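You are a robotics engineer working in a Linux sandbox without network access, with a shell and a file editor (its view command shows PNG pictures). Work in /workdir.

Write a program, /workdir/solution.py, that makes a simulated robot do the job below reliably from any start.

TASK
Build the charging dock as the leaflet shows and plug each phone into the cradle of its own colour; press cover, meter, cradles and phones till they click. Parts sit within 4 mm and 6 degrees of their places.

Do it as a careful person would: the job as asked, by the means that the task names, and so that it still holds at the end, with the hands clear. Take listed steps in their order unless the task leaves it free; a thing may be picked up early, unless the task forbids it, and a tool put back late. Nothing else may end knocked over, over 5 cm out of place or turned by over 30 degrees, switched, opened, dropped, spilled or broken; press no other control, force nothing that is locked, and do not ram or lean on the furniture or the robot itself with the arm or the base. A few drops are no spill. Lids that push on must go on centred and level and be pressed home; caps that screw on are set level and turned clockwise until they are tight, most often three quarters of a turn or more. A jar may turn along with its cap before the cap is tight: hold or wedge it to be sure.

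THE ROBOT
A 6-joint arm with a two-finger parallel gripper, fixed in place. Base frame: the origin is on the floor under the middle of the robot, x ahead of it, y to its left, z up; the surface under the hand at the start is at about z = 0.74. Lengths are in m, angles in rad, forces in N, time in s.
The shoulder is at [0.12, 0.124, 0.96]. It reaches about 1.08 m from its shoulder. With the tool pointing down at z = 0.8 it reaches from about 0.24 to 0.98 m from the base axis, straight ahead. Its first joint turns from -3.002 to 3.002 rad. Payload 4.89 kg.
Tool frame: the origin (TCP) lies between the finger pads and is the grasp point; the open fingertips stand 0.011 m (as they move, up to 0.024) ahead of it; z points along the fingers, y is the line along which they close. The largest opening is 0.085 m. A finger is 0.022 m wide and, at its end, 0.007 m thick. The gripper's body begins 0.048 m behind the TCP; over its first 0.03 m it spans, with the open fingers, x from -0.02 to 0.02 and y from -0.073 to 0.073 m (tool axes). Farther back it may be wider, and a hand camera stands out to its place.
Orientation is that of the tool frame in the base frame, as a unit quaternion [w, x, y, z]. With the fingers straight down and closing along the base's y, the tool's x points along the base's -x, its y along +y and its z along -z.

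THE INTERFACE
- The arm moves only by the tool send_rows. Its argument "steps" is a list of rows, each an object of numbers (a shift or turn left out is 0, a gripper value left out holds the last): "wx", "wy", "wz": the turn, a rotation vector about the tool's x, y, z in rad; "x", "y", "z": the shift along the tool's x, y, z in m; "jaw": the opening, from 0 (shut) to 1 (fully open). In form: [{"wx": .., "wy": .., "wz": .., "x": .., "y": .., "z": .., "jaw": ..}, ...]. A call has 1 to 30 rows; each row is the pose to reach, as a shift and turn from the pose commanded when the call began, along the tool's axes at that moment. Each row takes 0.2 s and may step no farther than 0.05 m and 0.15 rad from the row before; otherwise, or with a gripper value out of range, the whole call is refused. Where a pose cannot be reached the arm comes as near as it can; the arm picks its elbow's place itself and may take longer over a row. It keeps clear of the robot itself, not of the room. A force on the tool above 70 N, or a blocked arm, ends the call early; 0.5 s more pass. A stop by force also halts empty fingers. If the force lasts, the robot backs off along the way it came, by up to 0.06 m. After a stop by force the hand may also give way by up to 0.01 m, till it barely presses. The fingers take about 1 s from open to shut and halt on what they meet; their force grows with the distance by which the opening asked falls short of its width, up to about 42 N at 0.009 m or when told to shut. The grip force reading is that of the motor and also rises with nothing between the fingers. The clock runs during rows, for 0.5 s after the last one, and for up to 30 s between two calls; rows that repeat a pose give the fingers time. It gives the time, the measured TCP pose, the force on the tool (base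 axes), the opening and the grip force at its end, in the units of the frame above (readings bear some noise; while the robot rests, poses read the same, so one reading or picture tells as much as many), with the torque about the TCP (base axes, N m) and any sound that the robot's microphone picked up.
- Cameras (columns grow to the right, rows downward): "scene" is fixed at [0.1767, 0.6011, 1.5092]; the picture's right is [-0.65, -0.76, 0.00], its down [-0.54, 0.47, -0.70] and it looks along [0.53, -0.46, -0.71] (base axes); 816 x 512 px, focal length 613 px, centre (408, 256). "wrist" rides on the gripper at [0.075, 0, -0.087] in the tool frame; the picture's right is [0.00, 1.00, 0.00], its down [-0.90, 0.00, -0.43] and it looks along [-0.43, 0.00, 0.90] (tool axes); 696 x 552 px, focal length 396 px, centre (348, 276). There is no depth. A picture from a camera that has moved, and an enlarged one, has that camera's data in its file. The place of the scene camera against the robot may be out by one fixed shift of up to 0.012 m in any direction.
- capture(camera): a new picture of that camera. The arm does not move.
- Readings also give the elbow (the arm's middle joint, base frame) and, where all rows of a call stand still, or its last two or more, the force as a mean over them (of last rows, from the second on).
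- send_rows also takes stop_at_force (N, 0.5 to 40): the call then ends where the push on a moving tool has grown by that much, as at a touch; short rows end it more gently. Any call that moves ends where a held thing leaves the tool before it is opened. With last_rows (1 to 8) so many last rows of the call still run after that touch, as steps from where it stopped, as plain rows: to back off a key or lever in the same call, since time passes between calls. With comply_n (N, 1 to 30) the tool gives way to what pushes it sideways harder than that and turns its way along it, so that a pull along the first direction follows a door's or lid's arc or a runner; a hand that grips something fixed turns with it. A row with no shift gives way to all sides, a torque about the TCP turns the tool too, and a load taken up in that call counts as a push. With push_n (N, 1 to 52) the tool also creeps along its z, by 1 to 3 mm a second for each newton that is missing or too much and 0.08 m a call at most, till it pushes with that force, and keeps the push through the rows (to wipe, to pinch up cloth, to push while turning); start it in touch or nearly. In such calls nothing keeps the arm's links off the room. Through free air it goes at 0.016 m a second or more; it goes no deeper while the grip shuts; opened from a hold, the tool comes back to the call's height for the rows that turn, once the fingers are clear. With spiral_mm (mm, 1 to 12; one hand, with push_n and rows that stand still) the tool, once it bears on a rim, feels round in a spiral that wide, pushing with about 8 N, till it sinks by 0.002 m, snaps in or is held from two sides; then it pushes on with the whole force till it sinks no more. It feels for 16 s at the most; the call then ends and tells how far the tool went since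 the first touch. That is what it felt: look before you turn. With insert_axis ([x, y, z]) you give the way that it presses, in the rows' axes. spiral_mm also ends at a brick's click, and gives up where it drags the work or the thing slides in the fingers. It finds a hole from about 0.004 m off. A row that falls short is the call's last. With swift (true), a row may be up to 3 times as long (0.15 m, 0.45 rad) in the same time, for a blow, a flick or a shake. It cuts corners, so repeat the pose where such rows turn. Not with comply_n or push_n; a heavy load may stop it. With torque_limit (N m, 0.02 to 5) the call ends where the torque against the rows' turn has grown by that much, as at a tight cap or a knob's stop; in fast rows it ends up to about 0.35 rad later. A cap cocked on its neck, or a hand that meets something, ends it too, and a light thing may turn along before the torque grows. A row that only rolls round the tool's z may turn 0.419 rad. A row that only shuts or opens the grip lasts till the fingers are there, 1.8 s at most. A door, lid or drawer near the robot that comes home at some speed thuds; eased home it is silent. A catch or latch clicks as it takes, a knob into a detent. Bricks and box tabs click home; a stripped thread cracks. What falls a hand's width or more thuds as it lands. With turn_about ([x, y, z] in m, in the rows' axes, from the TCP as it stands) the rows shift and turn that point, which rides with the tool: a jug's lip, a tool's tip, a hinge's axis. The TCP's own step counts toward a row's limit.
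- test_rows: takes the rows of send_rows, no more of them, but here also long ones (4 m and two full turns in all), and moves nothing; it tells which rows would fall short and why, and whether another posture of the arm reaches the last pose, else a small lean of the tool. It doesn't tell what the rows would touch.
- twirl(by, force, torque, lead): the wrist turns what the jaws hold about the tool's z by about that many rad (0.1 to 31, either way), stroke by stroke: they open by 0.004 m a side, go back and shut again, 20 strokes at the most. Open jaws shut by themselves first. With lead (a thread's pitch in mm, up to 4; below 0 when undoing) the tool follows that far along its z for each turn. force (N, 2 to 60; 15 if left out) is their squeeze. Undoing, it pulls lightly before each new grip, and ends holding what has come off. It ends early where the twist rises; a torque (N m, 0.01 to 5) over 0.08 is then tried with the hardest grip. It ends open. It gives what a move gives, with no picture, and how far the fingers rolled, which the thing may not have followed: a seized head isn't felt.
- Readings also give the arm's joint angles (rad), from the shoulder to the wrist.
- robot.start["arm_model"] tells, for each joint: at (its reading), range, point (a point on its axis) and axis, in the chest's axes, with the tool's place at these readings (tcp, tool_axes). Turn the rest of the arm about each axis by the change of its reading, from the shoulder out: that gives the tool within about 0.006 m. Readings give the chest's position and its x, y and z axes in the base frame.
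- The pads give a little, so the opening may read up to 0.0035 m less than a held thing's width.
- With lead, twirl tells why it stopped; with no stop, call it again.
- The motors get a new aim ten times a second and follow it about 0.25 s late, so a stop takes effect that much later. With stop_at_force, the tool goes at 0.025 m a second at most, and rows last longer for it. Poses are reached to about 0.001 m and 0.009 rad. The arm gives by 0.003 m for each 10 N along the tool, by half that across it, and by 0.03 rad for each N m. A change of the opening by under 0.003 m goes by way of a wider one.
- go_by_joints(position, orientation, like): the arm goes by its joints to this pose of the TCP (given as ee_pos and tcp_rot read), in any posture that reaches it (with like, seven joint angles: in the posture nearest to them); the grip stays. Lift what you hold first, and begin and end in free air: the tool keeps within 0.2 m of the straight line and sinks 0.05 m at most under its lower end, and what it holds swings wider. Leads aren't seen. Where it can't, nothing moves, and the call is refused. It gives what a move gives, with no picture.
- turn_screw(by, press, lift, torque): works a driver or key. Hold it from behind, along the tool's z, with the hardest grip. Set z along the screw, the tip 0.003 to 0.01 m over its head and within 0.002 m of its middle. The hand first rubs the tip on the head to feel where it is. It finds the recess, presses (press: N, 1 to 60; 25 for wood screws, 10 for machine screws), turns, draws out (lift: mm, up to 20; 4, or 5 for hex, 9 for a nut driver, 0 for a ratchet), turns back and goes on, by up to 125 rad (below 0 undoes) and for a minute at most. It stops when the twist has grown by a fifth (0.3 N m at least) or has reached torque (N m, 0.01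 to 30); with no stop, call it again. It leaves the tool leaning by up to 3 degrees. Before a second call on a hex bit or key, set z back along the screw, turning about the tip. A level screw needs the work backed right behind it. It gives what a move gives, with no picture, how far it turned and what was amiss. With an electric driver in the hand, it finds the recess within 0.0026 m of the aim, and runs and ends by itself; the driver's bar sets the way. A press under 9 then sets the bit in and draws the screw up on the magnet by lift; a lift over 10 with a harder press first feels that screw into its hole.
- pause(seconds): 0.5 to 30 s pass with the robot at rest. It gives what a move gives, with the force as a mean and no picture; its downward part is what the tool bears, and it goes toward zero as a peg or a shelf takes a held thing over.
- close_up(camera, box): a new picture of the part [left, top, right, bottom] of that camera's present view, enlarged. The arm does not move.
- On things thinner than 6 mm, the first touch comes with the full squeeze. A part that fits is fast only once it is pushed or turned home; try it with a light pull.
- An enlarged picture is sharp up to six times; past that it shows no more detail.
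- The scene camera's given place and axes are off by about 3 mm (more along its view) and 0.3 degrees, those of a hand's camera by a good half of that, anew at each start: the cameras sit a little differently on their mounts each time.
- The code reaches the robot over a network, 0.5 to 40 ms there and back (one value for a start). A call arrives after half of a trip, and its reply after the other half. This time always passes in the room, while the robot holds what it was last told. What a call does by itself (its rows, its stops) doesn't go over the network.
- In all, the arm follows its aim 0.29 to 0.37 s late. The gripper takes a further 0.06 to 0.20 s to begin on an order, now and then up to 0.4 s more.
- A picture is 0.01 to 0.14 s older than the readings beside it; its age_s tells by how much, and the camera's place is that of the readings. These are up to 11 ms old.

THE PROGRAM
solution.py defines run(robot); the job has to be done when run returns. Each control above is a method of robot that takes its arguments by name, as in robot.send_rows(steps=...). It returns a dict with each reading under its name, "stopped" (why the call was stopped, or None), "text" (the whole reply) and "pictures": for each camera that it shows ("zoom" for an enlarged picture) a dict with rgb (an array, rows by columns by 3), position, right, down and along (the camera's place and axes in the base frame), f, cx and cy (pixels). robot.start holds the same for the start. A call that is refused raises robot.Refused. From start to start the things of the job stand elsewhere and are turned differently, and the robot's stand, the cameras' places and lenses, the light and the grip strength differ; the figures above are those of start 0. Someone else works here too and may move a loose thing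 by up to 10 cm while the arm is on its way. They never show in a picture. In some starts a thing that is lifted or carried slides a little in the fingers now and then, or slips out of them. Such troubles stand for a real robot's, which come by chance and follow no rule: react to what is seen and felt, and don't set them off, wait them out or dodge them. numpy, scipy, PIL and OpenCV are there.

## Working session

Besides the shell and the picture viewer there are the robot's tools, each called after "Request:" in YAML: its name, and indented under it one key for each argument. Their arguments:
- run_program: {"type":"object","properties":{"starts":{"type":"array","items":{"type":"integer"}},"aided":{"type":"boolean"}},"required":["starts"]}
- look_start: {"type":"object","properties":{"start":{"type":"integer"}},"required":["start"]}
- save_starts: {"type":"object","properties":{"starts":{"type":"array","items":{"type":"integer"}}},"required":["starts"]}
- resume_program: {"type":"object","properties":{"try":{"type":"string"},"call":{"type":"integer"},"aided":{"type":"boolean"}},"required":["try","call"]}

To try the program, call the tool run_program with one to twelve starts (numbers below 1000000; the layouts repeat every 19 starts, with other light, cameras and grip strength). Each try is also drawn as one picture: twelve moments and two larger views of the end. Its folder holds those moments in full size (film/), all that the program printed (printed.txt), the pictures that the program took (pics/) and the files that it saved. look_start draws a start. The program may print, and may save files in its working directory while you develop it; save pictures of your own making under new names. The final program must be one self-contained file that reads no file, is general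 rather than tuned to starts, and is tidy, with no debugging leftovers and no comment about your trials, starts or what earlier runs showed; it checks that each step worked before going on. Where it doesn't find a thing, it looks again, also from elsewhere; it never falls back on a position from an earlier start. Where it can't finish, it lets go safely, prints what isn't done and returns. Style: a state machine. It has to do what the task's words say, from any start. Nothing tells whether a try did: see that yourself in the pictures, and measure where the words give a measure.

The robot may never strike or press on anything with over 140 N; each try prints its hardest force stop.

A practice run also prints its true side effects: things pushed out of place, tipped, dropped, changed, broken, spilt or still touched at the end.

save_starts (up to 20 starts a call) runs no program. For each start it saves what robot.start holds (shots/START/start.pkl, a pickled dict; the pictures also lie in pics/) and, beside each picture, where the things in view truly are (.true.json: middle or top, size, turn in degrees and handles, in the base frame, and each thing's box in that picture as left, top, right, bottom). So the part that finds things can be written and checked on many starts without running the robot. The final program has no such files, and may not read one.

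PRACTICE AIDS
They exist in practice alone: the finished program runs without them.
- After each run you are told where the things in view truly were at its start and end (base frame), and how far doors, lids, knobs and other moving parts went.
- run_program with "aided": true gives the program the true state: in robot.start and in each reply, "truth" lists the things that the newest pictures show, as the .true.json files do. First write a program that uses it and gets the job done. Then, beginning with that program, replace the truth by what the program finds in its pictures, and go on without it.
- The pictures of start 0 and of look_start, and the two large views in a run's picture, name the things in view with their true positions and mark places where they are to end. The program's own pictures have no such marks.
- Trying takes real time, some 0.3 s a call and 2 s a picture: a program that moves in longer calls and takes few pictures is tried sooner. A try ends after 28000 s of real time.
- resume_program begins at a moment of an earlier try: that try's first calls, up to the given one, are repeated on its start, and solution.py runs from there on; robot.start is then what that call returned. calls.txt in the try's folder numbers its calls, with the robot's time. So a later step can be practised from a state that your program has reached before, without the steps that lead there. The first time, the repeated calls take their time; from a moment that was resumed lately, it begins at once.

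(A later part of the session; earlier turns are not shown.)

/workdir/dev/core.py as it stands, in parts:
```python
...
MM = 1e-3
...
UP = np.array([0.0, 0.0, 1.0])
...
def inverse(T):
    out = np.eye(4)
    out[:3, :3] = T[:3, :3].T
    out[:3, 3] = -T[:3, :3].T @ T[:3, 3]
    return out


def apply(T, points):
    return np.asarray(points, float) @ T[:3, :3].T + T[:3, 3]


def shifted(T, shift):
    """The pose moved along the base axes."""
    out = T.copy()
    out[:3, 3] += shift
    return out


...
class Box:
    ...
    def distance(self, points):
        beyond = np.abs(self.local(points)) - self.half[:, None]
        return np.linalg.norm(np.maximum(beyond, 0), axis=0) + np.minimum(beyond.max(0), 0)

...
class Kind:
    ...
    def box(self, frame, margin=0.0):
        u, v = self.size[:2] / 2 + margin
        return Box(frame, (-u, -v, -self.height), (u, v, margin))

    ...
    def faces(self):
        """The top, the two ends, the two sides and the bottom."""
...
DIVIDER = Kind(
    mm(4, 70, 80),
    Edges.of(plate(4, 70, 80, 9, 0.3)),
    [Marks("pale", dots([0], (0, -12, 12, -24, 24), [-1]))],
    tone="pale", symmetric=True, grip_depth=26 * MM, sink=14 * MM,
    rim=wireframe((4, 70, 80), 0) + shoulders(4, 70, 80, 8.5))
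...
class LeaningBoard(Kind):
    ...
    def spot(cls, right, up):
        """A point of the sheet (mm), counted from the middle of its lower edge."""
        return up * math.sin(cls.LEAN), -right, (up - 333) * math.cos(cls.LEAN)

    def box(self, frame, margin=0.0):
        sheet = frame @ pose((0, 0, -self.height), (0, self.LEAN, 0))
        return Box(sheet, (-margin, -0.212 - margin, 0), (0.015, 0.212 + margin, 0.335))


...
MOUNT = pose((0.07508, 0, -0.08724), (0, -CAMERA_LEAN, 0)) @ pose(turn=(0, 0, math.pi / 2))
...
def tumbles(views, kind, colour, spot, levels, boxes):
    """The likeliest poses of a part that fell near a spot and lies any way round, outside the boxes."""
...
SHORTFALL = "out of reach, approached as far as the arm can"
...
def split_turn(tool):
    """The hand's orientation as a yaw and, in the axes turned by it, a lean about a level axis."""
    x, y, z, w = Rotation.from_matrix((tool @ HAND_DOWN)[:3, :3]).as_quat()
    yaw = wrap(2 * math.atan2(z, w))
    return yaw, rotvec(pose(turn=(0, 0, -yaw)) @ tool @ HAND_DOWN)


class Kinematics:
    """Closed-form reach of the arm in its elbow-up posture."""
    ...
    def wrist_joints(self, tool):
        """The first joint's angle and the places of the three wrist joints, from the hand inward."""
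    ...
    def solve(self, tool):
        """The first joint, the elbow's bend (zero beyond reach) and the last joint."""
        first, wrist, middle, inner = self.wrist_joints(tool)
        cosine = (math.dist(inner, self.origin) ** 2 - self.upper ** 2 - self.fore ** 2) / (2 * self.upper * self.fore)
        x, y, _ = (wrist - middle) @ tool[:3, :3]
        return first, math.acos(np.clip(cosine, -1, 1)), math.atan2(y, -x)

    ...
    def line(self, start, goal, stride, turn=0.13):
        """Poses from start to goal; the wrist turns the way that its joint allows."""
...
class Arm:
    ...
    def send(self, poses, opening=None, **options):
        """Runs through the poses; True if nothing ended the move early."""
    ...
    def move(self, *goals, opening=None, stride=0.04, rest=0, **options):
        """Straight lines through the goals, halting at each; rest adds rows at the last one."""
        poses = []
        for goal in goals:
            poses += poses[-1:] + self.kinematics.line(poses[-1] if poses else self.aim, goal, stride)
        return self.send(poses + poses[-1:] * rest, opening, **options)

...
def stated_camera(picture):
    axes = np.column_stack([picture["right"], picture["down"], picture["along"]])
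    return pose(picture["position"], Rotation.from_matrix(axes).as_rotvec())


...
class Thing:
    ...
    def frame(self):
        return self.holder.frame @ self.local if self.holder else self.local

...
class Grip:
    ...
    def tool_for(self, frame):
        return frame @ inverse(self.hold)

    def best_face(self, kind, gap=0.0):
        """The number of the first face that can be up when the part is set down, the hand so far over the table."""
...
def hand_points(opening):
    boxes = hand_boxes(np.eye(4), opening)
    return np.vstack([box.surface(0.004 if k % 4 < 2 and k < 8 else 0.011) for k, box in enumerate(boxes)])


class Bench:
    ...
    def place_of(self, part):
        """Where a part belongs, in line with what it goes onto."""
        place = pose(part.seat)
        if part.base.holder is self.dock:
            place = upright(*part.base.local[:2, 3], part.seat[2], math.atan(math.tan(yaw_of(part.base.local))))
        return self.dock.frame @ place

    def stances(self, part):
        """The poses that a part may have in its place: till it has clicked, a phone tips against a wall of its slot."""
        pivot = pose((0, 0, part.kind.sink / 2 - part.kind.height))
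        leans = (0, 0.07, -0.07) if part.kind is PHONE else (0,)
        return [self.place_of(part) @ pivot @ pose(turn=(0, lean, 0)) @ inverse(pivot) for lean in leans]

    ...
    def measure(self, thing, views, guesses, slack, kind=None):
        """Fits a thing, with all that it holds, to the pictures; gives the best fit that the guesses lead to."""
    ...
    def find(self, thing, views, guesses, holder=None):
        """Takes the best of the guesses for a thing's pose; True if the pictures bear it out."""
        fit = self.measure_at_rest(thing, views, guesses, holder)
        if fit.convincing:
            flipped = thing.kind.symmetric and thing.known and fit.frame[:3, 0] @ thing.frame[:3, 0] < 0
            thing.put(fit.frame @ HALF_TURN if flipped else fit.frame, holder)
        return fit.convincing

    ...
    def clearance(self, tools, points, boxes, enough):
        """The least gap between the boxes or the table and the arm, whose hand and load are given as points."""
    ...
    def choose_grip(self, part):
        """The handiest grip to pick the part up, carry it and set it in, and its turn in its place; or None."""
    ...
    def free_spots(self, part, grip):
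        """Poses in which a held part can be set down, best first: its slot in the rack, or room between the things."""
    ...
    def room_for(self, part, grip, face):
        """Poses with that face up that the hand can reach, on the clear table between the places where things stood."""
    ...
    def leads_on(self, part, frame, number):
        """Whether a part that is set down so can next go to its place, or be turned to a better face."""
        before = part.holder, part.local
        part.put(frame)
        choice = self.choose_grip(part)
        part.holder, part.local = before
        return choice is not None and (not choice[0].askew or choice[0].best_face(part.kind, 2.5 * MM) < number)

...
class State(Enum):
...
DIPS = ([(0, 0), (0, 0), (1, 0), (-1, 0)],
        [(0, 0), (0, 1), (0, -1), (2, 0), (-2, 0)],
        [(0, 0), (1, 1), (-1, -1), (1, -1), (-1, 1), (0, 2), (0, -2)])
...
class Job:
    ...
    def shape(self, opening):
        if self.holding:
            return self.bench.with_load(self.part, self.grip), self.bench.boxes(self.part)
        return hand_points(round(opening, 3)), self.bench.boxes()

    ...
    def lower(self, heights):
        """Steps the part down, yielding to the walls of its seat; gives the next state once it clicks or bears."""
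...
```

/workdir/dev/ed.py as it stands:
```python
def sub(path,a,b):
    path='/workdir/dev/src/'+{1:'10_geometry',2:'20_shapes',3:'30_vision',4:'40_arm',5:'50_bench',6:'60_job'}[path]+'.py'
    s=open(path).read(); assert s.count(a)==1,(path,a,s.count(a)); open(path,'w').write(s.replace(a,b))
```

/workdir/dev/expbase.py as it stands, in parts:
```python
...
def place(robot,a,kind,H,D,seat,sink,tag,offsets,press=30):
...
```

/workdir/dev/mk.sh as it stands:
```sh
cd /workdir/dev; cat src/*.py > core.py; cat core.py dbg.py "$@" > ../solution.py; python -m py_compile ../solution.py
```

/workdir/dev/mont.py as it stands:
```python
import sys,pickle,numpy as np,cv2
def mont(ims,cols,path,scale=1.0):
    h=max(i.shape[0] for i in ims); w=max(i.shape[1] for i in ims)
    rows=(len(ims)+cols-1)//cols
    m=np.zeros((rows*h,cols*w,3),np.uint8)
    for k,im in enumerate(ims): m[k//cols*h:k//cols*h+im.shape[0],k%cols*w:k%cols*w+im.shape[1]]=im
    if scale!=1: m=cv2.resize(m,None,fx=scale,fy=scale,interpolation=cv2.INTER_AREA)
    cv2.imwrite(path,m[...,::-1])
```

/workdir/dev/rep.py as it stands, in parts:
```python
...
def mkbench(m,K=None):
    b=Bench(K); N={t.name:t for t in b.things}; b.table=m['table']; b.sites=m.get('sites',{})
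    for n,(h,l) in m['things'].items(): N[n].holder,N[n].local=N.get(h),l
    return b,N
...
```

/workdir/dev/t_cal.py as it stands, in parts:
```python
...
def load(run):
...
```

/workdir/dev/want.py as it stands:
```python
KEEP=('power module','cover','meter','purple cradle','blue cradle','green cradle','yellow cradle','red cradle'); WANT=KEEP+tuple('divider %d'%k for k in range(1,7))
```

```bash
cd /workdir/dev && export OMP_NUM_THREADS=1; python t_turn.py 037_start19 218 | head -12; awk '/DROPPED divider 5/{f=1} f' ../runs/037_start28/log.txt | cut -c1-200 | head -40; awk '/DROPPED divider 6/{f=1} f' ../runs/037_start19/log.txt | grep -v recover| cut -c1-130 | sed -n '4,32p;150,185p'
```

```text
218 SEARCH divider 1 [475.9 162.7 741.7] [-100.    -0.3   -0.2] [('dock', 41), ('power module', 73), ('cover', 71), ('meter', 90), ('purple cradle', 64), ('blue cradle', 89)]
1.3 4 0.07 yaw -6 [  0.2 -37.4] True [ 1.3 25.3  1.9] gap -10.4 table 1.8
1.6 4 0.07 yaw -6 [  0.2 -37.4] True [ 1.2 25.   1.8] gap -10.4 table 1.9
1.6 4 0.07 yaw -6 [  0.2 -37.4] True [ 1.4 25.5  1.9] gap -10.4 table 1.8
1.9 4 0.07 yaw -6 [  0.2 -37.4] True [ 1.2 24.8  1.8] gap -10.5 table 1.9
1.9 4 0.07 yaw -6 [  0.2 -37.4] True [ 1.4 25.7  2. ] gap -10.5 table 1.8
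2.2 4 0.07 yaw -6 [  0.2 -37.4] True [ 1.1 24.6  1.7] gap -10.5 table 1.9
2.2 4 0.07 yaw -6 [  0.2 -37.4] True [ 1.5 25.9  2.1] gap -10.5 table 1.8
2.5 4 0.07 yaw -6 [  0.2 -37.4] True [ 1.  24.4  1.7] gap -10.6 table 1.9
2.5 4 0.07 yaw -6 [  0.2 -37.4] True [ 1.6 26.1  2.2] gap -10.6 table 1.7
3.7 4 0.07 yaw 174 [-0.2 52.8] False [  1.7  25.1 -29.7] gap -10.8 table 0.9
1.3 True True -10 [(True, True, -1), (True, True, 9)]
  DROPPED divider 5 13 15 [329.2 283.3 934.8]
[355 t=597] SEARCH 
  search divider rack False 
  recover divider 5 False divider rack 
  search divider rack False 
  recover divider 5 False divider rack 
  recover divider 5 False divider rack 
  >> 364 ["out of reach, approached as far as the arm can: row 3 (row 3: the arm would meet the robot's body; short by 0.004 m and 0.035 rad)"]
  >> 365 ["out of reach, approached as far as the arm can: row 1 (row 1: the arm would meet the robot's body; short by 0.036 m and 0.0 rad)"]
  >> 366 ["out of reach, approached as far as the arm can: row 1 (row 1: the arm would meet the robot's body; short by 0.037 m and 0.0 rad)"]
  >> 367 ["out of reach, approached as far as the arm can: row 1 (row 1: the arm would meet the robot's body; short by 0.015 m and 0.105 rad)"]
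  >> 368 ["out of reach, approached as far as the arm can: row 1 (row 1: the arm would meet the robot's body; short by 0.022 m and 0.0 rad)"]
  >> 369 ["out of reach, approached as far as the arm can: row 1 (row 1: the arm would meet the robot's body; short by 0.037 m and 0.0 rad)"]
  >> 370 ["out of reach, approached as far as the arm can: row 1 (row 1: the arm would meet the robot's body; short by 0.016 m and 0.105 rad)"]
  >> 371 ["out of reach, approached as far as the arm can: row 1 (row 1: the arm would meet the robot's body; short by 0.008 m and 0.0 rad)"]
  >> 372 ["out of reach, approached as far as the arm can: row 1 (row 1: the arm would meet the robot's body; short by 0.017 m and 0.105 rad)"]
  recover divider 5 False divider rack 
  >> 373 ["out of reach, approached as far as the arm can: row 1 (row 1: the arm would meet the robot's body; short by 0.01 m and 0.122 rad)"]
  >> 374 ["out of reach, approached as far as the arm can: row 1 (row 1: the arm would meet the robot's body; short by 0.036 m and 0.0 rad)"]
  >> 375 ["out of reach, approached as far as the arm can: row 1 (row 1: the arm would meet the robot's body; short by 0.036 m and 0.0 rad)"]
  >> 376 ["out of reach, approached as far as the arm can: row 1 (row 1: the arm would meet the robot's body; short by 0.011 m and 0.122 rad)"]
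  >> 377 ["out of reach, approached as far as the arm can: row 1 (row 1: the arm would meet the robot's body; short by 0.022 m and 0.0 rad)"]
  >> 378 ["out of reach, approached as far as the arm can: row 1 (row 1: the arm would meet the robot's body; short by 0.036 m and 0.0 rad)"]
  >> 379 ["out of reach, approached as far as the arm can: row 1 (row 1: the arm would meet the robot's body; short by 0.013 m and 0.122 rad)"]
  >> 380 ["out of reach, approached as far as the arm can: row 1 (row 1: the arm would meet the robot's body; short by 0.008 m and 0.0 rad)"]
  >> 381 ["out of reach, approached as far as the arm can: row 1 (row 1: the arm would meet the robot's body; short by 0.034 m and 0.0 rad)"]
  >> 382 ["out of reach, approached as far as the arm can: row 1 (row 1: the arm would meet the robot's body; short by 0.014 m and 0.105 rad)"]
  >> 383 ["out of reach, approached as far as the arm can: row 1 (row 1: the arm would meet the robot's body; short by 0.016 m and 0.105 rad)"]
  >> 384 ["out of reach, approached as far as the arm can: row 1 (row 1: the arm would meet the robot's body; short by 0.012 m and 0.0 rad)"]
  >> 385 ["out of reach, approached as far as the arm can: row 1 (row 1: the arm would meet the robot's body; short by 0.014 m and 0.105 rad)"]
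  >> 386 ["out of reach, approached as far as the arm can: row 1 (row 1: the arm would meet the robot's body; short by 0.017 m and 0.105 rad)"]
  >> 387 ["out of reach, approached as far as the arm can: row 1 (row 1: the arm would meet the robot's body; short by 0.02 m and 0.105 rad)"]
  recover divider 5 False divider rack 
  rummage divider 5 4 True [227.4 276.5 741.7] [100. 0.5 0.3]
  cpu 16
[387 t=636] LOCATE divider 5
  >> 388 ["out of reach, approached as far as the arm can: row 1 (row 1: the arm would meet the robot's body; short by 0.001 m and 0.105 rad)"]
  grip w 70 yaw 102 roll -0.01 pitch 0.92 at [219. 315.6 741.8] up [100. 0.5 0.3] 
[388 t=647] SEARCH 
  >> 389 ["out of reach, approached as far as the arm can: row 1 (row 1: the arm would meet the robot's body; short by 0.024 m and 0.0 rad)"]
  cpu 22
[496 t=968] LOCATE divider 6
  fit m085 d= divider 6 [ -1.2 0.1 0.1 -4. -21.5 4.2] merit 0.64 sup 0.91 seen 0.57
  fit m086 d= divider 6 [ 0.4 0.2 -0.2 -3.9 20.5 -1.2] merit 0.51 sup 0.73 seen 0.54
  grip w 70 yaw -94 roll 0.00 pitch -0.32 at [696.1 192.2 769.7] up [-94.6 -0.2 32.5] 
[499 t=992] GRASP 
  grip 70.1 F 20.3 [-0.1 -0. 0.1]
[503 t=998] CARRY 
[505 t=1010] ALIGN 
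  fit m087 d= dock [0.2 1.2 0. 0.1 0.2 2.1] merit 0.59 sup 0.72 seen 0.11
  fit m088 d= divider 6 [ -1.1 0.3 -1.6 -3.4 -32.8 -0.4] merit 0.96 sup 0.98 seen 0.61
  fit m089 d= divider 6 [ -1.1 0.4 -1.7 -5.1 -32.7 -1.1] merit 0.97 sup 0.98 seen 0.61
[510 t=1012] AIM 
  cmd [ 0. 0. 17.] is [ 0.4 1. 17.2] [-2 1 -1] F [ 0.1 -0.4 -0.2]
  cmd [-0.3 -0.7 17. ] is [ 0. -0.2 17.2] [-2 4 -1] F [-0.1 0.1 -0.2]
[512 t=1015] INSERT 
  cmd [-0.3 -0.5 10.5] is [ 0. -0.2 10.9] [-2 4 -1] F [ 0.4 -0. -0.1]
  cmd [-0.3 -0.5 6.5] is [ 0.3 -0.1 9.1] [-2 1 -1] F [0.2 0.1 4.9]
[514 t=1017] AIM 
  cmd [ 0. 0. 17.] is [ 0.2 -0.2 17. ] [-2 4 -1] F [ 0.2 0.4 -0. ]
[515 t=1019] INSERT 
  cmd [-0.2 0.1 10.5] is [ 0.3 0.5 10.7] [-3 3 2] F [-0.4 -0.5 -0. ]
  cmd [-0.2 0.1 6.5] is [ 0.5 -0.2 9.3] [-6 1 -1] F [ 0.1 -0.5 3.7]
  cmd [-0.2 0.1 2.5] is [ 0.6 -0.2 8.7] [-6 -1 -1] F [-0.6 -0.1 12.7]
[518 t=1022] AIM 
  cmd [ 1.2 -0. 17. ] is [ 1.8 0.8 18. ] [-2 1 -1] F [ 0.1 0.1 -0.4]
[519 t=1024] INSERT 
  cmd [ 0.8 -0.6 10.5] is [ 0.8 -0.1 10.7] [-2 5 -1] F [-1. -0. 0.]
  cmd [ 0.7 -0.6 6.5] is [1. 0.1 9.2] [-1 1 1] F [-0.5 0.1 4.4]
  cmd [ 0. -0.2 10.5] is [-0.1 0.1 11. ] [-4 6 0] F [-0.2 -0.2 -0. ]
  cmd [ 0. -0.2 6.5] is [0.2 0.2 6.8] [-4 3 0] F [ 0.2 -0.1 0.2]
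  cmd [ 0. -0.2 2.5] is [ 0.7 -0.5 6.3] [-7 2 -1] F [ 0.1 -0.1 6.1]
[612 t=1141] PRESS 
  cmd [ 0. -0.2 1. ] is [ 0.3 -0.5 6.1] [-7 0 -1] F [ 1. -0.4 9.1]
  cmd [ 0.1 -0.2 -0.5] is [ 0.8 -0.5 5.9] [-7 0 -1] F [ 0.7 0.5 13.4]
  cmd [ 0.2 -0.2 -2. ] is [ 0.8 -0.5 5.9] [-7 2 -1] F [ 0.5 0.5 15.9]
  cmd [ 0.2 -0.2 -3.5] is [ 0.9 -0.5 5.7] [-7 -1 -1] F [ 2. 0.3 20.3]
[616 t=1146] ALIGN 
  fit m107 d= dock [0. 0.2 0. 0.1 0.2 0.9] merit 0.60 sup 0.73 seen 0.13
  fit m108 d= divider 6 [-0.1 -0. 0.1 -0.7 -6.6 0.7] merit 0.98 sup 1.00 seen 0.61
  fit m109 d= divider 6 [-0.1 -0. 0.1 -0.7 -6.6 0.7] merit 0.98 sup 1.00 seen 0.61
[621 t=1148] AIM 
  cmd [-0. -0. 17.] is [-0.2 -0.2 17.8] [-4 4 -2] F [-0.3 0.1 -0.4]
[622 t=1150] INSERT 
  cmd [ 0.1 0.1 10.5] is [-0.4 0. 11.8] [-4 4 -2] F [ 0.3 -0.3 -0.4]
  cmd [0.1 0.1 6.5] is [0.1 0.3 7.4] [-6 3 -1] F [-0. -1.1 0.1]
  cmd [0.1 0. 2.5] is [ 0.4 -0.3 5.9] [-7 -3 -3] F [ 0.4 -0.5 6.3]
[625 t=1154] PRESS 
  cmd [0.1 0. 1. ] is [ 0.5 -0.2 5.7] [-6 -3 -1] F [0.5 0.2 8.6]
  cmd [ 0.1 0. -0.5] is [ 0.5 -0.2 5.6] [-6 -3 -1] F [ 0. 0.3 10.8]
  cmd [ 0.1 0. -2. ] is [ 0.6 -0.3 5.5] [-6 -3 -1] F [ 0. 0.3 15.6]
  cmd [ 0.1 0. -3.5] is [ 1. -0.3 5.3] [-6 -4 -1] F [ 0.1 0.2 17.9]
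[629 t=1159] ALIGN 
  fit m110 d= dock [-0.1 -0.1 0. 0.2 0.3 -0.8] merit 0.56 sup 0.69 seen 0.12
  fit m111 d= divider 6 [-0.1 -0. -0. 0.7 -8.9 -0.3] merit 0.98 sup 1.00 seen 0.61
  fit m112 d= divider 6 [-0.1 -0. -0. 0.7 -8.9 -0.3] merit 0.98 sup 1.00 seen 0.61
[634 t=1162] PARK 
  at [703.2 51. 811.8] [-0.3 -0.1 -0.2]
  >> 637 ["stopped in row 2: the force on the tool changed by as much as was asked; the commanded pose now lies on the row's line,
  at [703.7 50.8 761.8] [-0.4 0.1 -0.1]
  at [703.7 50.8 761.8] [-0.1 -0.1 0.3]
  at [703.3 50.8 814.1] [ 0.2 -0.1 0.1]
[639 t=1177] LOCATE divider 6
  fit m113 d= divider 6 [-0.4 0.3 0.4 -3.3 3.3 0.1] merit 0.46 sup 0.81 seen 0.64
  fit m114 d= divider 6 [-0.4 0. 0.3 -2.8 3.4 -0.9] merit 0.56 sup 0.71 seen 0.61
```

```bash
cd /workdir/dev && export OMP_NUM_THREADS=1; grep -l "robot's body" ../runs/*/log.txt; python - <<'E'
from rep import *
import json
def radii(K,tool):
    _,w,m,i=K.wrist_joints(tool); h=apply(tool,hand_points(0.085))
    r=lambda p:np.hypot(*(np.atleast_2d(p)-K.origin).T[:2]).min()*1000
    return np.array([r(tool[:3,3]),r(h),r(w),r(m),r(i),K.solve(tool)[1]*100,tool[2,3]*1000])
m=pickle.load(open('/workdir/runs/037_start28/state387.pkl','rb')); K=Kinematics(m['start']); print(K.origin,radii(K,m['aim']),split_turn(m['aim']),m['aim'][:3,3])
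for run in ['037_start28']+[os.path.basename(p) for p in sorted(glob.glob('/workdir/runs/03[235]*'))]:
    R=[]
    for f in sorted(glob.glob(f'/workdir/runs/{run}/pics/*wrist.json')):
        j=json.load(open(f)); j=j.get('camera',j) if 'right' not in j else j
        R.append(radii(K,stated_camera(j)@inverse(MOUNT)))
    if R:
        R=np.array(R)
        if run=='037_start28': print(R[-6:])
        if R[:,1].min()<260: print(run,R[:,:5].min(0),R[:,5].max())
E
```

```text
../runs/028_start87/log.txt
../runs/028_start93/log.txt
../runs/030_start87/log.txt
../runs/031_start90/log.txt
../runs/035_start116/log.txt
../runs/037_start28/log.txt
[ 0.1 -0.   1. ] [ 380.   306.   380.5  289.2  256.2  212.  1036.4] (-0.4563101718407001, array([ 0. , -0.2,  0. ])) [0.2 0.3 1. ]
[[ 433.   390.1  590.9  529.8  512.6  173.3  866.2]
 [ 484.2  389.6  484.1  389.   365.2  213.5  868.4]
 [ 396.3  315.8  444.1  351.8  325.2  187.9 1060.5]
 [ 394.9  332.1  425.9  332.8  304.6  194.5 1060.2]
 [ 393.7  323.7  417.2  325.2  296.3  194.6 1059.9]
 [ 414.6  341.4  431.8  338.1  310.4  199.8 1036.5]]
037_start28 [288.1 168.3 239.8 167.4 100.4] 257.26801114001836
033_start112 [271.8 195.8 269.2 189.1 133.4] 268.5686664906195
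033_start97 [314.8 226.8 312.8 226.5 182.6] 255.1964114916165
035_start116 [316.7 228.8 313.6 227.2 183.5] 256.36268077034214
035_start123 [334.9 231.6 270.  205.  155.1] 276.67391710825535
```

```bash
cd /workdir/dev && ls ../runs/037_start19/film ../runs/037_start28/film | head -32 | tr '\n' ' '; python - <<'E'
import cv2,glob,numpy as np
from mont import mont
g=lambda p:cv2.imread(sorted(glob.glob('/workdir/runs/'+p))[-1])[...,::-1].copy()
ims=[g('037_start19/m107*'),g('037_start19/m054*'),g('037_start28/film/*scene*') if glob.glob('/workdir/runs/037_start28/film/*scene*') else g('037_start28/film/*'),g('037_start19/film/*')]
ims=[cv2.resize(i,(696,int(i.shape[0]*696/i.shape[1]))) for i in ims]
mont(ims,2,'/tmp/s.png',1.0)
E
```

```text
../runs/037_start19/film: 00_0s.png 01_66s.png 02_98s.png 03_146s.png 04_202s.png 05_280s.png 06_416s.png 07_607s.png 08_861s.png 09_1015s.png 10_1191s.png 11_1325s.png  ../runs/037_start28/film: 00_0s.png 01_46s.png 02_77s.png 03_110s.png 04_139s.png 05_182s.png 06_227s.png 07_287s.png 08_367s.png 09_518s.png 10_647s.png 11_781s.png 
```

View /tmp/s.png

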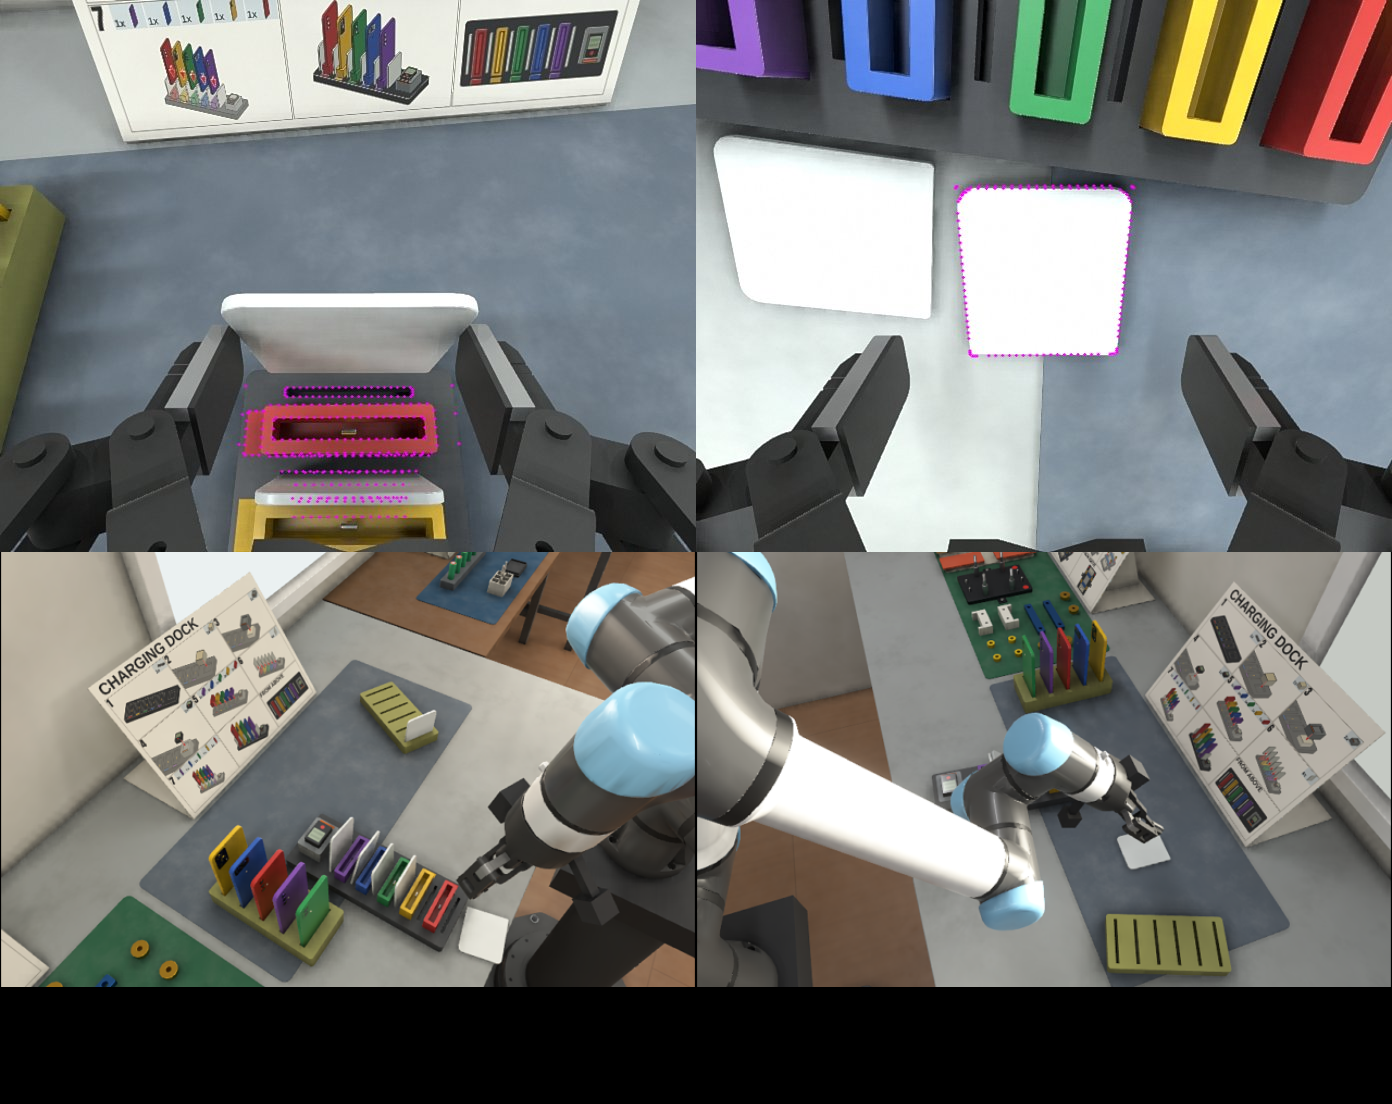

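```bash
cd /workdir/dev && cat > e_tmp.py <<'E'
from ed import sub
# retreat
sub(4,'''        self.halted = bool(reply["stopped"]) or SHORTFALL in reply
''','''        self.fell_short = SHORTFALL in reply
        self.halted = bool(reply["stopped"]) or self.fell_short
''')
sub(4,'''    def move(self, *goals, opening=None, stride=0.04, rest=0, **options):
        """Straight lines through the goals, halting at each; rest adds rows at the last one."""
        poses = []
        for goal in goals:
            poses += poses[-1:] + self.kinematics.line(poses[-1] if poses else self.aim, goal, stride)
        return self.send(poses + poses[-1:] * rest, opening, **options)
''','''    def move(self, goal, stride=0.04, rest=0, **options):
        """A straight line to the goal; rest adds rows at its end."""
        poses = self.kinematics.line(self.aim, goal, stride)
        return self.send(poses + poses[-1:] * rest, **options)

    def travel(self, corners, opening=None, retreat=True):
        """Straight lines through the corners, halting at each.  Where the arm falls short, it goes back again."""
        corners = [self.aim, *corners]
        legs = [self.kinematics.line(a, b, 0.04) for a, b in itertools.pairwise(corners)]
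        if self.send([tool for leg in legs for tool in leg + leg[-1:]][:-1], opening):
            return True
        if self.fell_short and retreat:
            last = np.argmin([min(np.abs(tool - self.tool).max() for tool in leg) for leg in legs])
            self.travel(corners[last::-1], retreat=False)
        return False
''')
sub(6,'''self.arm.move(*corners, opening=opening)''','''self.arm.travel(corners, opening)''')
sub(6,'''            if self.arm.white is None:
''','''            if not self.views:
                continue
            if self.arm.white is None:
''')
# twins
sub(2,'''    def turned(self, turn):''','''    def middle(self, frames):
        return frames[..., :3, 3] - frames[..., :3, 2] * self.height / 2

    def turned(self, turn):''')
sub(3,'''        middles = frames[:, :3, 3] - frames[:, :3, 2] * kind.height / 2
        free = np.min([box.distance(middles) for box in boxes], axis=0) > kind.size.min() / 4
''','''        middles = kind.middle(frames)
        free = np.min([box.distance(middles) for box in boxes], axis=0) > kind.size.min() / 4
''')
sub(5,'''box.distance(guess[:3, 3] - UP * kind.height / 2) > 0''','''box.distance(kind.middle(guess)) > 0''')
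sub(5,'''    def boxes(self, *without):''','''    def twins(self, part):
        return [other for other in self.parts if other.kind is part.kind and other is not part and other.known]

    def boxes(self, *without):''')
sub(5,'''        # Only the features of its top tell which way round it lies; where they don't show, the first guess stands.
        fits = []
        for guess in guesses:
            up = abs(guess[2, :3])
            tilt = 0.015 if up.max() > 0.99999 else 0.05
            fits.append(self.measure(thing, views, [guess], (*0.005 - 0.003 * up, *tilt + (0.05 - tilt) * up), kind))
''','''        fits = []
        for guess in guesses:
            up = abs(guess[2, :3])
            tilt = 0.015 if up.max() > 0.99999 else 0.05
            fit = self.measure(thing, views, [guess], (*0.005 - 0.003 * up, *tilt + (0.05 - tilt) * up), kind)
            if all(math.dist(kind.middle(fit.frame), kind.middle(twin.frame)) > 0.01 for twin in self.twins(thing)):
                fits.append(fit)
        # Only the features of its top tell which way round it lies; where they don't show, the first guess stands.
''')
sub(5,'''        return self.find(part, views, tumbles(views, part.kind, part.colour, spot, levels, self.boxes(part)))''',
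'''        taken = self.boxes(part) + [twin.kind.box(twin.frame, 4 * MM) for twin in self.twins(part)]
        return self.find(part, views, tumbles(views, part.kind, part.colour, spot, levels, taken))''')
# grips
sub(5,'''            pick, put = grip.tool_for(part.frame), grip.tool_for(part.frame if grip.askew else place @ flip)
''','''            pick = shifted(grip.tool_for(part.frame), UP * 2 * MM * face.flat)
            put = pick if grip.askew else grip.tool_for(place @ flip)
''')
sub(5,'''            cost += 250 * (0.007 - gap)
''','''            cost += 250 * (0.007 - gap)
            if face.flat and not grip.askew:
                cost += 500 * (0.007 - self.clearance([put], hand_points(grip.width), boxes, 0.007))
''')
sub(5,'''        number = grip.best_face(part.kind)
        if number is not None:
            frames = list(self.room_for(part, grip, part.kind.faces[number]))
            yield from (frame for frame in frames[:40] if self.leads_on(part, frame, number))
            yield from frames
        yield part.frame
''','''        number = grip.best_face(part.kind) or 0
        frames = list(self.room_for(part, grip, part.kind.faces[number]))
        yield from (frame for frame in frames[:40] if self.leads_on(part, frame, number))
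        yield from frames
        yield part.frame
''')
# felt home
sub(6,'''        self.holding = self.calibrated = False
''','''        self.holding = self.calibrated = self.felt_home = False
''')
sub(6,'''                return State.RELEASE if left < 2 * MM else State.ALIGN
''','''                self.felt_home = left < 2 * MM
                return State.RELEASE if self.felt_home or kind is DIVIDER else State.ALIGN
''')
sub(6,'''        self.trim, self.sought, self.rounds, self.visits[State.PUSH] = np.zeros(2), None, list(DIPS), 0
''','''        self.trim, self.rounds, self.visits[State.PUSH] = np.zeros(2), list(DIPS), 0
        self.sought, self.felt_home = None, False
''')
sub(6,'''        loose, miss = part.kind.clicks and not self.arm.sounds["snap"], math.dist(fit.frame[:3, 3], place[:3, 3])
''','''        loose = not (self.arm.sounds["snap"] if part.kind.clicks else self.felt_home)
        miss = math.dist(fit.frame[:3, 3], place[:3, 3])
''')
sub(6,'''        """Looks whether the part sits in its place, and goes on once every latch has clicked."""''','''        """Looks whether the part sits in its place, and goes on once it was felt home and every latch has clicked."""''')
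E
python e_tmp.py; grep -n "arm.move(\|\.move(" src/*.py | cut -c1-170; awk 'length>120' src/*.py
```

```text
src/60_job.py:83:        return self.arm.move(shifted(self.arm.aim, UP * height), **options)
src/60_job.py:146:            arm.move(self.tool_over(height), rest=2)
src/60_job.py:172:                self.arm.move(shifted(tool, -UP * 3 * MM), stop_at_force=4)
src/60_job.py:177:                self.arm.move(above)
src/60_job.py:193:                if arm.move(near, stop_at_force=5):
src/60_job.py:195:                        arm.move(tool @ pose((0, 0, depth)))
src/60_job.py:199:                arm.move(ready, stride=0.02)
src/60_job.py:295:        arm.move(shifted(tool, UP * (self.grip.depth + 6 * MM)))
src/60_job.py:297:        around = arm.move(shifted(tool, -UP * deeper), stop_at_force=7)
src/60_job.py:300:            around = arm.move(shifted(arm.tool, UP * (swing - MM)))
src/60_job.py:306:            arm.move(shifted(tool, UP * HOVER))
src/60_job.py:330:        arm.move(self.tool_over(part.kind.sink + part.kind.hover), stride=0.015)
src/60_job.py:335:        arm.move(self.tool_over(part.kind.sink + part.kind.hover - 20 * MM))
src/60_job.py:356:            arm.move(self.tool_over(kind.sink + GAP), stride=0.02, rest=2)
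```

```bash
cd /workdir/dev && cat > e_tmp.py <<'E'
from ed import sub
sub(5,'''        if near_seat and self.find(part, views, self.stances(part), self.dock):
            return True
''','''        if near_seat and (part.kind.clicks or not part.fallen) and self.find(part, views, self.stances(part), self.dock):
            return True
''')
sub(5,'''        near_seat = math.dist(spot[:2], self.place_of(part)[:2, 3]) < 0.06
        if near_seat and (part.kind.clicks or not part.fallen) and self.find(part, views, self.stances(part), self.dock):
''','''        seated = math.dist(spot[:2], self.place_of(part)[:2, 3]) < 0.06 and (part.kind.clicks or not part.fallen)
        if seated and self.find(part, views, self.stances(part), self.dock):
''')
E
python e_tmp.py; cat > t_log.py <<'E'
import re,glob,sys
for f in sorted(glob.glob(f'/workdir/runs/{sys.argv[1]}*/log.txt')):
    print('==',f.split('/')[-2]); out=None
    for l in open(f):
        l=l.strip()
        if l.startswith('DROPPED'): out=' '.join(l.split()[1:3])+':'
        if out is None: continue
        if m:=re.match(r'\[(\d+) t=\d+\] (\w+) ?(.*)',l):
            if m[2] in('AIM','INSERT','PRESS','CARRY','GRASP','CHECK','PUSH'): out+=m[2][0].lower() if m[2]!='CHECK' else 'K'
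            else: out+=' '+m[2][:3]+(m[1] if m[2] in('SEARCH',) else '')
        elif l.startswith('rummage'): out+='('+re.sub(r'\s+',' ',re.sub(r'\.\d*','',l[l.find('True') if 'True' in l else l.find('False'):]).replace('True',''))+')'
        elif l.startswith('recover') and 'True' in l: out+='(rec '+l.split('True')[1].split('[')[0].strip()+')'
        elif l.startswith('fit') and out.endswith('LOC'): out+='%s/%s'%(l.split()[1],l.split()[-5][1:])
        elif l.startswith('grip w') and 'askew' in l: out+='*'
        elif "robot's body" in l: out+='!'
        elif l.startswith('RESULT'): print(out[:int(sys.argv[2]) if len(sys.argv)>2 else 420],'->','done' if ' done ' in l else 'FAILED'); out=None
    if out: print(out[:420])
E
sh mk.sh want.py exp13.py; OMP_NUM_THREADS=1 python - <<'E'
from rep import *
m=pickle.load(open('/workdir/runs/037_start19/state218.pkl','rb')); K=Kinematics(m['start']); b,N=mkbench(m,K); p=N[m['part']]; p.fallen=True
g,f=b.choose_grip(p); print(g.width,g.askew); s=next(b.free_spots(p,g)); print(s[:3,3]); p.put(s); g,f=b.choose_grip(p); print(g.width,g.askew,split_turn(g.tool_for(b.place_of(p)@f)))
E
```

```text
0.08 True
[0.5 0.  0.7]
0.07 False (-0.10104523245821273, array([-0. ,  0.9, -0. ]))
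```

Request:
run_program:
  starts: [19,21,24,28,30,36]
  aided: true

```text
start 19: the program ran to its end; ended at 1012 s after 557 calls; force stops 2, the hardest at 70 N; side effects: none; picture: runs/038_start19/film.png
truly, at the start (base frame, m): dock base middle [0.571, 0.254, 0.752], turned 174.0 degrees; power module middle [0.802, 0.115, 0.756], turned 114.0 degrees; divider middle [0.635, -0.101, 0.787], turned -21.0 degrees; divider middle [0.667, -0.113, 0.787], turned -21.0 degrees; divider middle [0.697, -0.125, 0.787], turned -21.0 degrees; divider middle [0.727, -0.136, 0.787], turned -21.0 degrees; divider middle [0.754, -0.146, 0.787], turned -21.0 degrees; divider middle [0.784, -0.158, 0.787], turned -21.0 degrees; module cover middle [0.676, 0.079, 0.756], turned 67.0 degrees; current meter middle [0.798, 0.001, 0.75], turned 19.0 degrees; red cradle middle [0.544, 0.098, 0.754], turned -103.0 degrees; red mended phone middle [0.764, 0.488, 0.822], turned 179.0 degrees; yellow cradle middle [0.799, 0.398, 0.756], turned -93.0 degrees; yellow mended phone middle [0.844, 0.486, 0.822], turned 179.0 degrees; green cradle middle [0.877, -0.012, 0.756], turned -130.0 degrees; green mended phone middle [0.684, 0.489, 0.822], turned 179.0 degrees
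truly, at the end (base frame, m): dock base middle [0.57, 0.253, 0.752], turned 174.0 degrees; divider middle [0.54, 0.043, 0.742], turned -61.0 degrees; divider middle [0.666, 0.244, 0.79], turned -6.0 degrees; divider middle [0.624, 0.248, 0.789], turned -6.0 degrees; divider middle [0.582, 0.252, 0.789], turned -6.0 degrees; divider middle [0.54, 0.256, 0.789], turned -6.0 degrees; module cover middle [0.453, 0.266, 0.776], turned 174.0 degrees; current meter middle [0.453, 0.266, 0.792], turned 175.0 degrees; red cradle middle [0.689, 0.241, 0.772], turned -6.0 degrees; red mended phone middle [0.764, 0.488, 0.822], turned 179.0 degrees; yellow cradle middle [0.647, 0.246, 0.772], turned -6.0 degrees; yellow mended phone middle [0.844, 0.486, 0.822], turned 179.0 degrees; green cradle middle [0.605, 0.25, 0.771], turned -6.0 degrees; green mended phone middle [0.684, 0.489, 0.822], turned 179.0 degrees; blue cradle middle [0.563, 0.254, 0.771], turned 174.0 degrees; blue mended phone middle [0.804, 0.487, 0.822], turned 179.0 degrees
Not done: divider 6, purple phone, blue phone, green phone, yellow phone, red phone

start 21: the program ran to its end; ended at 1272 s after 677 calls; force stops 1, the hardest at 70 N; side effects: none; picture: runs/038_start21/film.png
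truly, at the start (base frame, m): dock base middle [0.457, 0.2, 0.752], turned 5.0 degrees; power module middle [0.72, -0.09, 0.755], turned 177.0 degrees; divider middle [0.451, -0.068, 0.786], turned 35.0 degrees; divider middle [0.48, -0.048, 0.786], turned 35.0 degrees; divider middle [0.506, -0.029, 0.786], turned 35.0 degrees; divider middle [0.529, -0.012, 0.787], turned 35.0 degrees; divider middle [0.555, 0.006, 0.787], turned 35.0 degrees; divider middle [0.581, 0.025, 0.787], turned 35.0 degrees; module cover middle [0.72, 0.151, 0.756], turned -61.0 degrees; current meter middle [0.632, 0.313, 0.75], turned 95.0 degrees; red cradle middle [0.719, 0.304, 0.756], turned 166.0 degrees; red mended phone middle [0.568, 0.601, 0.822], turned 165.0 degrees; yellow cradle middle [0.516, 0.384, 0.756], turned 177.0 degrees; yellow mended phone middle [0.646, 0.581, 0.822], turned 165.0 degrees; green cradle middle [0.828, 0.051, 0.754], turned 111.0 degrees; green mended phone middle [0.491, 0.621, 0.822], turned 165.0 degrees
truly, at the end (base frame, m): dock base middle [0.456, 0.2, 0.752], turned 5.0 degrees; divider middle [0.525, 0.206, 0.79], turned -175.0 degrees; divider middle [0.442, 0.419, 0.744], turned 0.0 degrees; divider middle [0.439, 0.198, 0.789], turned -175.0 degrees; divider middle [0.397, 0.195, 0.789], turned 5.0 degrees; divider middle [0.355, -0.016, 0.742], turned -179.0 degrees; divider middle [0.315, 0.187, 0.788], turned 5.0 degrees; module cover middle [0.573, 0.211, 0.778], turned 6.0 degrees; current meter middle [0.573, 0.211, 0.794], turned 5.0 degrees; red cradle middle [0.337, 0.189, 0.77], turned -175.0 degrees; red mended phone middle [0.568, 0.601, 0.822], turned 165.0 degrees; yellow cradle middle [0.379, 0.193, 0.771],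 turned -175.0 degrees; yellow mended phone middle [0.646, 0.581, 0.822], turned 165.0 degrees; green cradle middle [0.421, 0.196, 0.771], turned -175.0 degrees; green mended phone middle [0.491, 0.621, 0.822], turned 165.0 degrees; blue cradle middle [0.463, 0.2, 0.771], turned 5.0 degrees
Not done: divider 2, divider 5, purple phone, blue phone, green phone, yellow phone, red phone

start 24: the program ran to its end; ended at 954 s after 516 calls; force stops 0; side effects: none; picture: runs/038_start24/film.png
truly, at the start (base frame, m): dock base middle [0.59, 0.095, 0.753], turned -90.0 degrees; power module middle [0.715, 0.031, 0.756], turned -101.0 degrees; divider middle [0.596, -0.213, 0.787], turned 22.0 degrees; divider middle [0.628, -0.2, 0.787], turned 22.0 degrees; divider middle [0.658, -0.189, 0.787], turned 22.0 degrees; divider middle [0.688, -0.177, 0.787], turned 22.0 degrees; divider middle [0.715, -0.166, 0.787], turned 22.0 degrees; divider middle [0.745, -0.154, 0.787], turned 22.0 degrees; module cover middle [0.758, -0.043, 0.756], turned 111.0 degrees; current meter middle [0.789, 0.177, 0.75], turned -30.0 degrees; red cradle middle [0.392, 0.157, 0.754], turned 47.0 degrees; red mended phone middle [0.581, 0.375, 0.821], turned 171.0 degrees; yellow cradle middle [0.758, 0.417, 0.756], turned -76.0 degrees; yellow mended phone middle [0.66, 0.363, 0.822], turned 171.0 degrees; green cradle middle [0.705, 0.145, 0.756], turned 24.0 degrees; green mended phone middle [0.502, 0.387, 0.821], turned 171.0 degrees
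truly, at the end (base frame, m): dock base middle [0.589, 0.095, 0.753], turned -90.0 degrees; divider middle [0.589, 0.023, 0.79], turned -90.0 degrees; divider middle [0.589, 0.065, 0.79], turned -90.0 degrees; divider middle [0.589, 0.111, 0.79], turned -90.0 degrees; divider middle [0.589, 0.152, 0.79], turned 90.0 degrees; divider middle [0.476, 0.246, 0.743], turned 0.0 degrees; divider middle [0.411, 0.102, 0.742], turned 91.0 degrees; module cover middle [0.589, -0.023, 0.778], turned -90.0 degrees; current meter middle [0.589, -0.023, 0.794], turned -90.0 degrees; red cradle middle [0.588, 0.214, 0.772], turned 90.0 degrees; red mended phone middle [0.581, 0.375, 0.821], turned 171.0 degrees; yellow cradle middle [0.588, 0.172, 0.772], turned -90.0 degrees; yellow mended phone middle [0.66, 0.363, 0.822], turned 171.0 degrees; green cradle middle [0.588, 0.13, 0.772], turned 90.0 degrees; green mended phone middle [0.502, 0.387, 0.821], turned 171.0 degrees; blue cradle middle [0.589, 0.088, 0.772], turned -90.0 degrees
Not done: divider 5, divider 6, purple phone, blue phone, green phone, yellow phone, red phone

start 28: the program ran to its end; ended at 1121 s after 614 calls; force stops 0; side effects: none; picture: runs/038_start28/film.png
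truly, at the start (base frame, m): dock base middle [0.427, 0.284, 0.752], turned 0.0 degrees; power module middle [0.384, 0.177, 0.754], turned 37.0 degrees; divider middle [0.512, -0.048, 0.787], turned -29.0 degrees; divider middle [0.542, -0.065, 0.787], turned -29.0 degrees; divider middle [0.57, -0.08, 0.787], turned -29.0 degrees; divider middle [0.598, -0.096, 0.787], turned -29.0 degrees; divider middle [0.624, -0.11, 0.787], turned -29.0 degrees; divider middle [0.652, -0.125, 0.787], turned -29.0 degrees; module cover middle [0.699, 0.143, 0.756], turned 125.0 degrees; current meter middle [0.393, -0.036, 0.748], turned 167.0 degrees; red cradle middle [0.48, 0.114, 0.756], turned -14.0 degrees; red mended phone middle [0.54, 0.419, 0.821], turned 179.0 degrees; yellow cradle middle [0.698, 0.494, 0.756], turned -172.0 degrees; yellow mended phone middle [0.62, 0.419, 0.822], turned 179.0 degrees; green cradle middle [0.555, 0.074, 0.756], turned -142.0 degrees; green mended phone middle [0.46, 0.42, 0.821], turned 179.0 degrees
truly, at the end (base frame, m): dock base middle [0.427, 0.284, 0.752], turned 0.0 degrees; divider middle [0.342, 0.078, 0.742], turned 45.0 degrees; divider middle [0.326, 0.284, 0.788], turned 0.0 degrees; divider middle [0.37, 0.283, 0.789], turned -180.0 degrees; divider middle [0.413, 0.283, 0.789], turned -180.0 degrees; divider middle [0.452, 0.284, 0.789], turned -180.0 degrees; divider middle [0.494, 0.284, 0.789], turned 0.0 degrees; module cover middle [0.544, 0.284, 0.778], turned 0.0 degrees; current meter middle [0.544, 0.284, 0.794], turned 0.0 degrees; red cradle middle [0.307, 0.283, 0.77], turned 0.0 degrees; red mended phone middle [0.54, 0.419, 0.821], turned 179.0 degrees; yellow cradle middle [0.349, 0.283,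 0.771], turned -180.0 degrees; yellow mended phone middle [0.62, 0.419, 0.822], turned 179.0 degrees; green cradle middle [0.391, 0.284, 0.771], turned 0.0 degrees; green mended phone middle [0.46, 0.42, 0.821], turned 179.0 degrees; blue cradle middle [0.433, 0.284, 0.771], turned 0.0 degrees
Not done: divider 6, purple phone, blue phone, green phone, yellow phone, red phone

start 30: the program ran to its end; ended at 1000 s after 555 calls; force stops 0; side effects: none; picture: runs/038_start30/film.png
truly, at the start (base frame, m): dock base middle [0.569, 0.177, 0.752], turned 83.0 degrees; power module middle [0.819, 0.011, 0.756], turned 84.0 degrees; divider middle [0.477, -0.15, 0.785], turned 16.0 degrees; divider middle [0.511, -0.141, 0.786], turned 16.0 degrees; divider middle [0.542, -0.132, 0.786], turned 16.0 degrees; divider middle [0.57, -0.125, 0.786], turned 16.0 degrees; divider middle [0.6, -0.116, 0.787], turned 16.0 degrees; divider middle [0.631, -0.107, 0.787], turned 16.0 degrees; module cover middle [0.732, -0.037, 0.756], turned 75.0 degrees; current meter middle [0.561, -0.28, 0.748], turned 8.0 degrees; red cradle middle [0.804, 0.21, 0.756], turned -153.0 degrees; red mended phone middle [0.625, 0.438, 0.821], turned -177.0 degrees; yellow cradle middle [0.691, 0.156, 0.756], turned -161.0 degrees; yellow mended phone middle [0.705, 0.442, 0.822], turned -177.0 degrees; green cradle middle [0.816, 0.107, 0.756], turned -26.0 degrees; green mended phone middle [0.545, 0.433, 0.821], turned -177.0 degrees
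truly, at the end (base frame, m): dock base middle [0.568, 0.178, 0.752], turned 82.0 degrees; divider middle [0.576, 0.246, 0.789], turned 82.0 degrees; divider middle [0.571, 0.205, 0.789], turned -98.0 degrees; divider middle [0.414, 0.187, 0.78], turned 81.0 degrees; divider middle [0.56, 0.12, 0.789], turned 82.0 degrees; divider middle [0.554, 0.08, 0.789], turned 82.0 degrees; divider middle [0.548, 0.036, 0.789], turned -98.0 degrees; module cover middle [0.583, 0.295, 0.777], turned 82.0 degrees; current meter middle [0.583, 0.295, 0.793], turned 82.0 degrees; red cradle middle [0.551, 0.06, 0.771], turned -98.0 degrees; red mended phone middle [0.625, 0.438, 0.821], turned -177.0 degrees; yellow cradle middle [0.557, 0.101, 0.771], turned -98.0 degrees; yellow mended phone middle [0.705, 0.442, 0.822], turned -177.0 degrees; green cradle middle [0.563, 0.143, 0.771], turned -98.0 degrees; green mended phone middle [0.545, 0.433, 0.821], turned -177.0 degrees; blue cradle middle [0.568, 0.185, 0.771], turned -98.0 degrees
Not done: divider 3, purple phone, blue phone, green phone, yellow phone, red phone

start 36: the program ran to its end; ended at 1876 s after 929 calls; force stops 0; side effects: none; picture: runs/038_start36/film.png
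truly, at the start (base frame, m): dock base middle [0.445, 0.062, 0.752], turned 178.0 degrees; power module middle [0.642, 0.013, 0.756], turned 0.0 degrees; divider middle [0.514, -0.11, 0.787], turned -12.0 degrees; divider middle [0.548, -0.117, 0.787], turned -12.0 degrees; divider middle [0.58, -0.124, 0.787], turned -12.0 degrees; divider middle [0.611, -0.131, 0.787], turned -12.0 degrees; divider middle [0.639, -0.137, 0.787], turned -12.0 degrees; divider middle [0.671, -0.144, 0.787], turned -12.0 degrees; module cover middle [0.725, 0.045, 0.756], turned -84.0 degrees; current meter middle [0.736, -0.045, 0.75], turned -151.0 degrees; red cradle middle [0.519, 0.378, 0.756], turned -2.0 degrees; red mended phone middle [0.632, 0.496, 0.822], turned 179.0 degrees; yellow cradle middle [0.746, 0.367, 0.756], turned -154.0 degrees; yellow mended phone middle [0.712, 0.494, 0.822], turned 179.0 degrees; green cradle middle [0.664, 0.186, 0.756], turned -103.0 degrees; green mended phone middle [0.552, 0.498, 0.822], turned 179.0 degrees
truly, at the end (base frame, m): dock base middle [0.444, 0.062, 0.752], turned 178.0 degrees; divider middle [0.585, 0.056, 0.79], turned 178.0 degrees; divider middle [0.578, -0.036, 0.744], turned -2.0 degrees; divider middle [0.5, 0.059, 0.789], turned -2.0 degrees; divider middle [0.455, 0.061, 0.789], turned 178.0 degrees; divider middle [0.4, 0.089, 0.794], turned -2.0 degrees; divider middle [0.371, 0.064, 0.788], turned -2.0 degrees; module cover middle [0.326, 0.066, 0.776], turned 179.0 degrees; current meter middle [0.326, 0.066, 0.792], turned 179.0 degrees; red cradle middle [0.563, 0.057, 0.772], turned 178.0 degrees; red mended phone middle [0.632, 0.496, 0.822], turned 179.0 degrees; yellow cradle middle [0.521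, 0.059, 0.772], turned -2.0 degrees; yellow mended phone middle [0.712, 0.494, 0.822], turned 179.0 degrees; green cradle middle [0.479, 0.061, 0.771], turned 178.0 degrees; green mended phone middle [0.552, 0.498, 0.822], turned 179.0 degrees; blue cradle middle [0.437, 0.062, 0.771], turned -2.0 degrees
Not done: divider 2, divider 5, purple phone, blue phone, green phone, yellow phone, red phone
```

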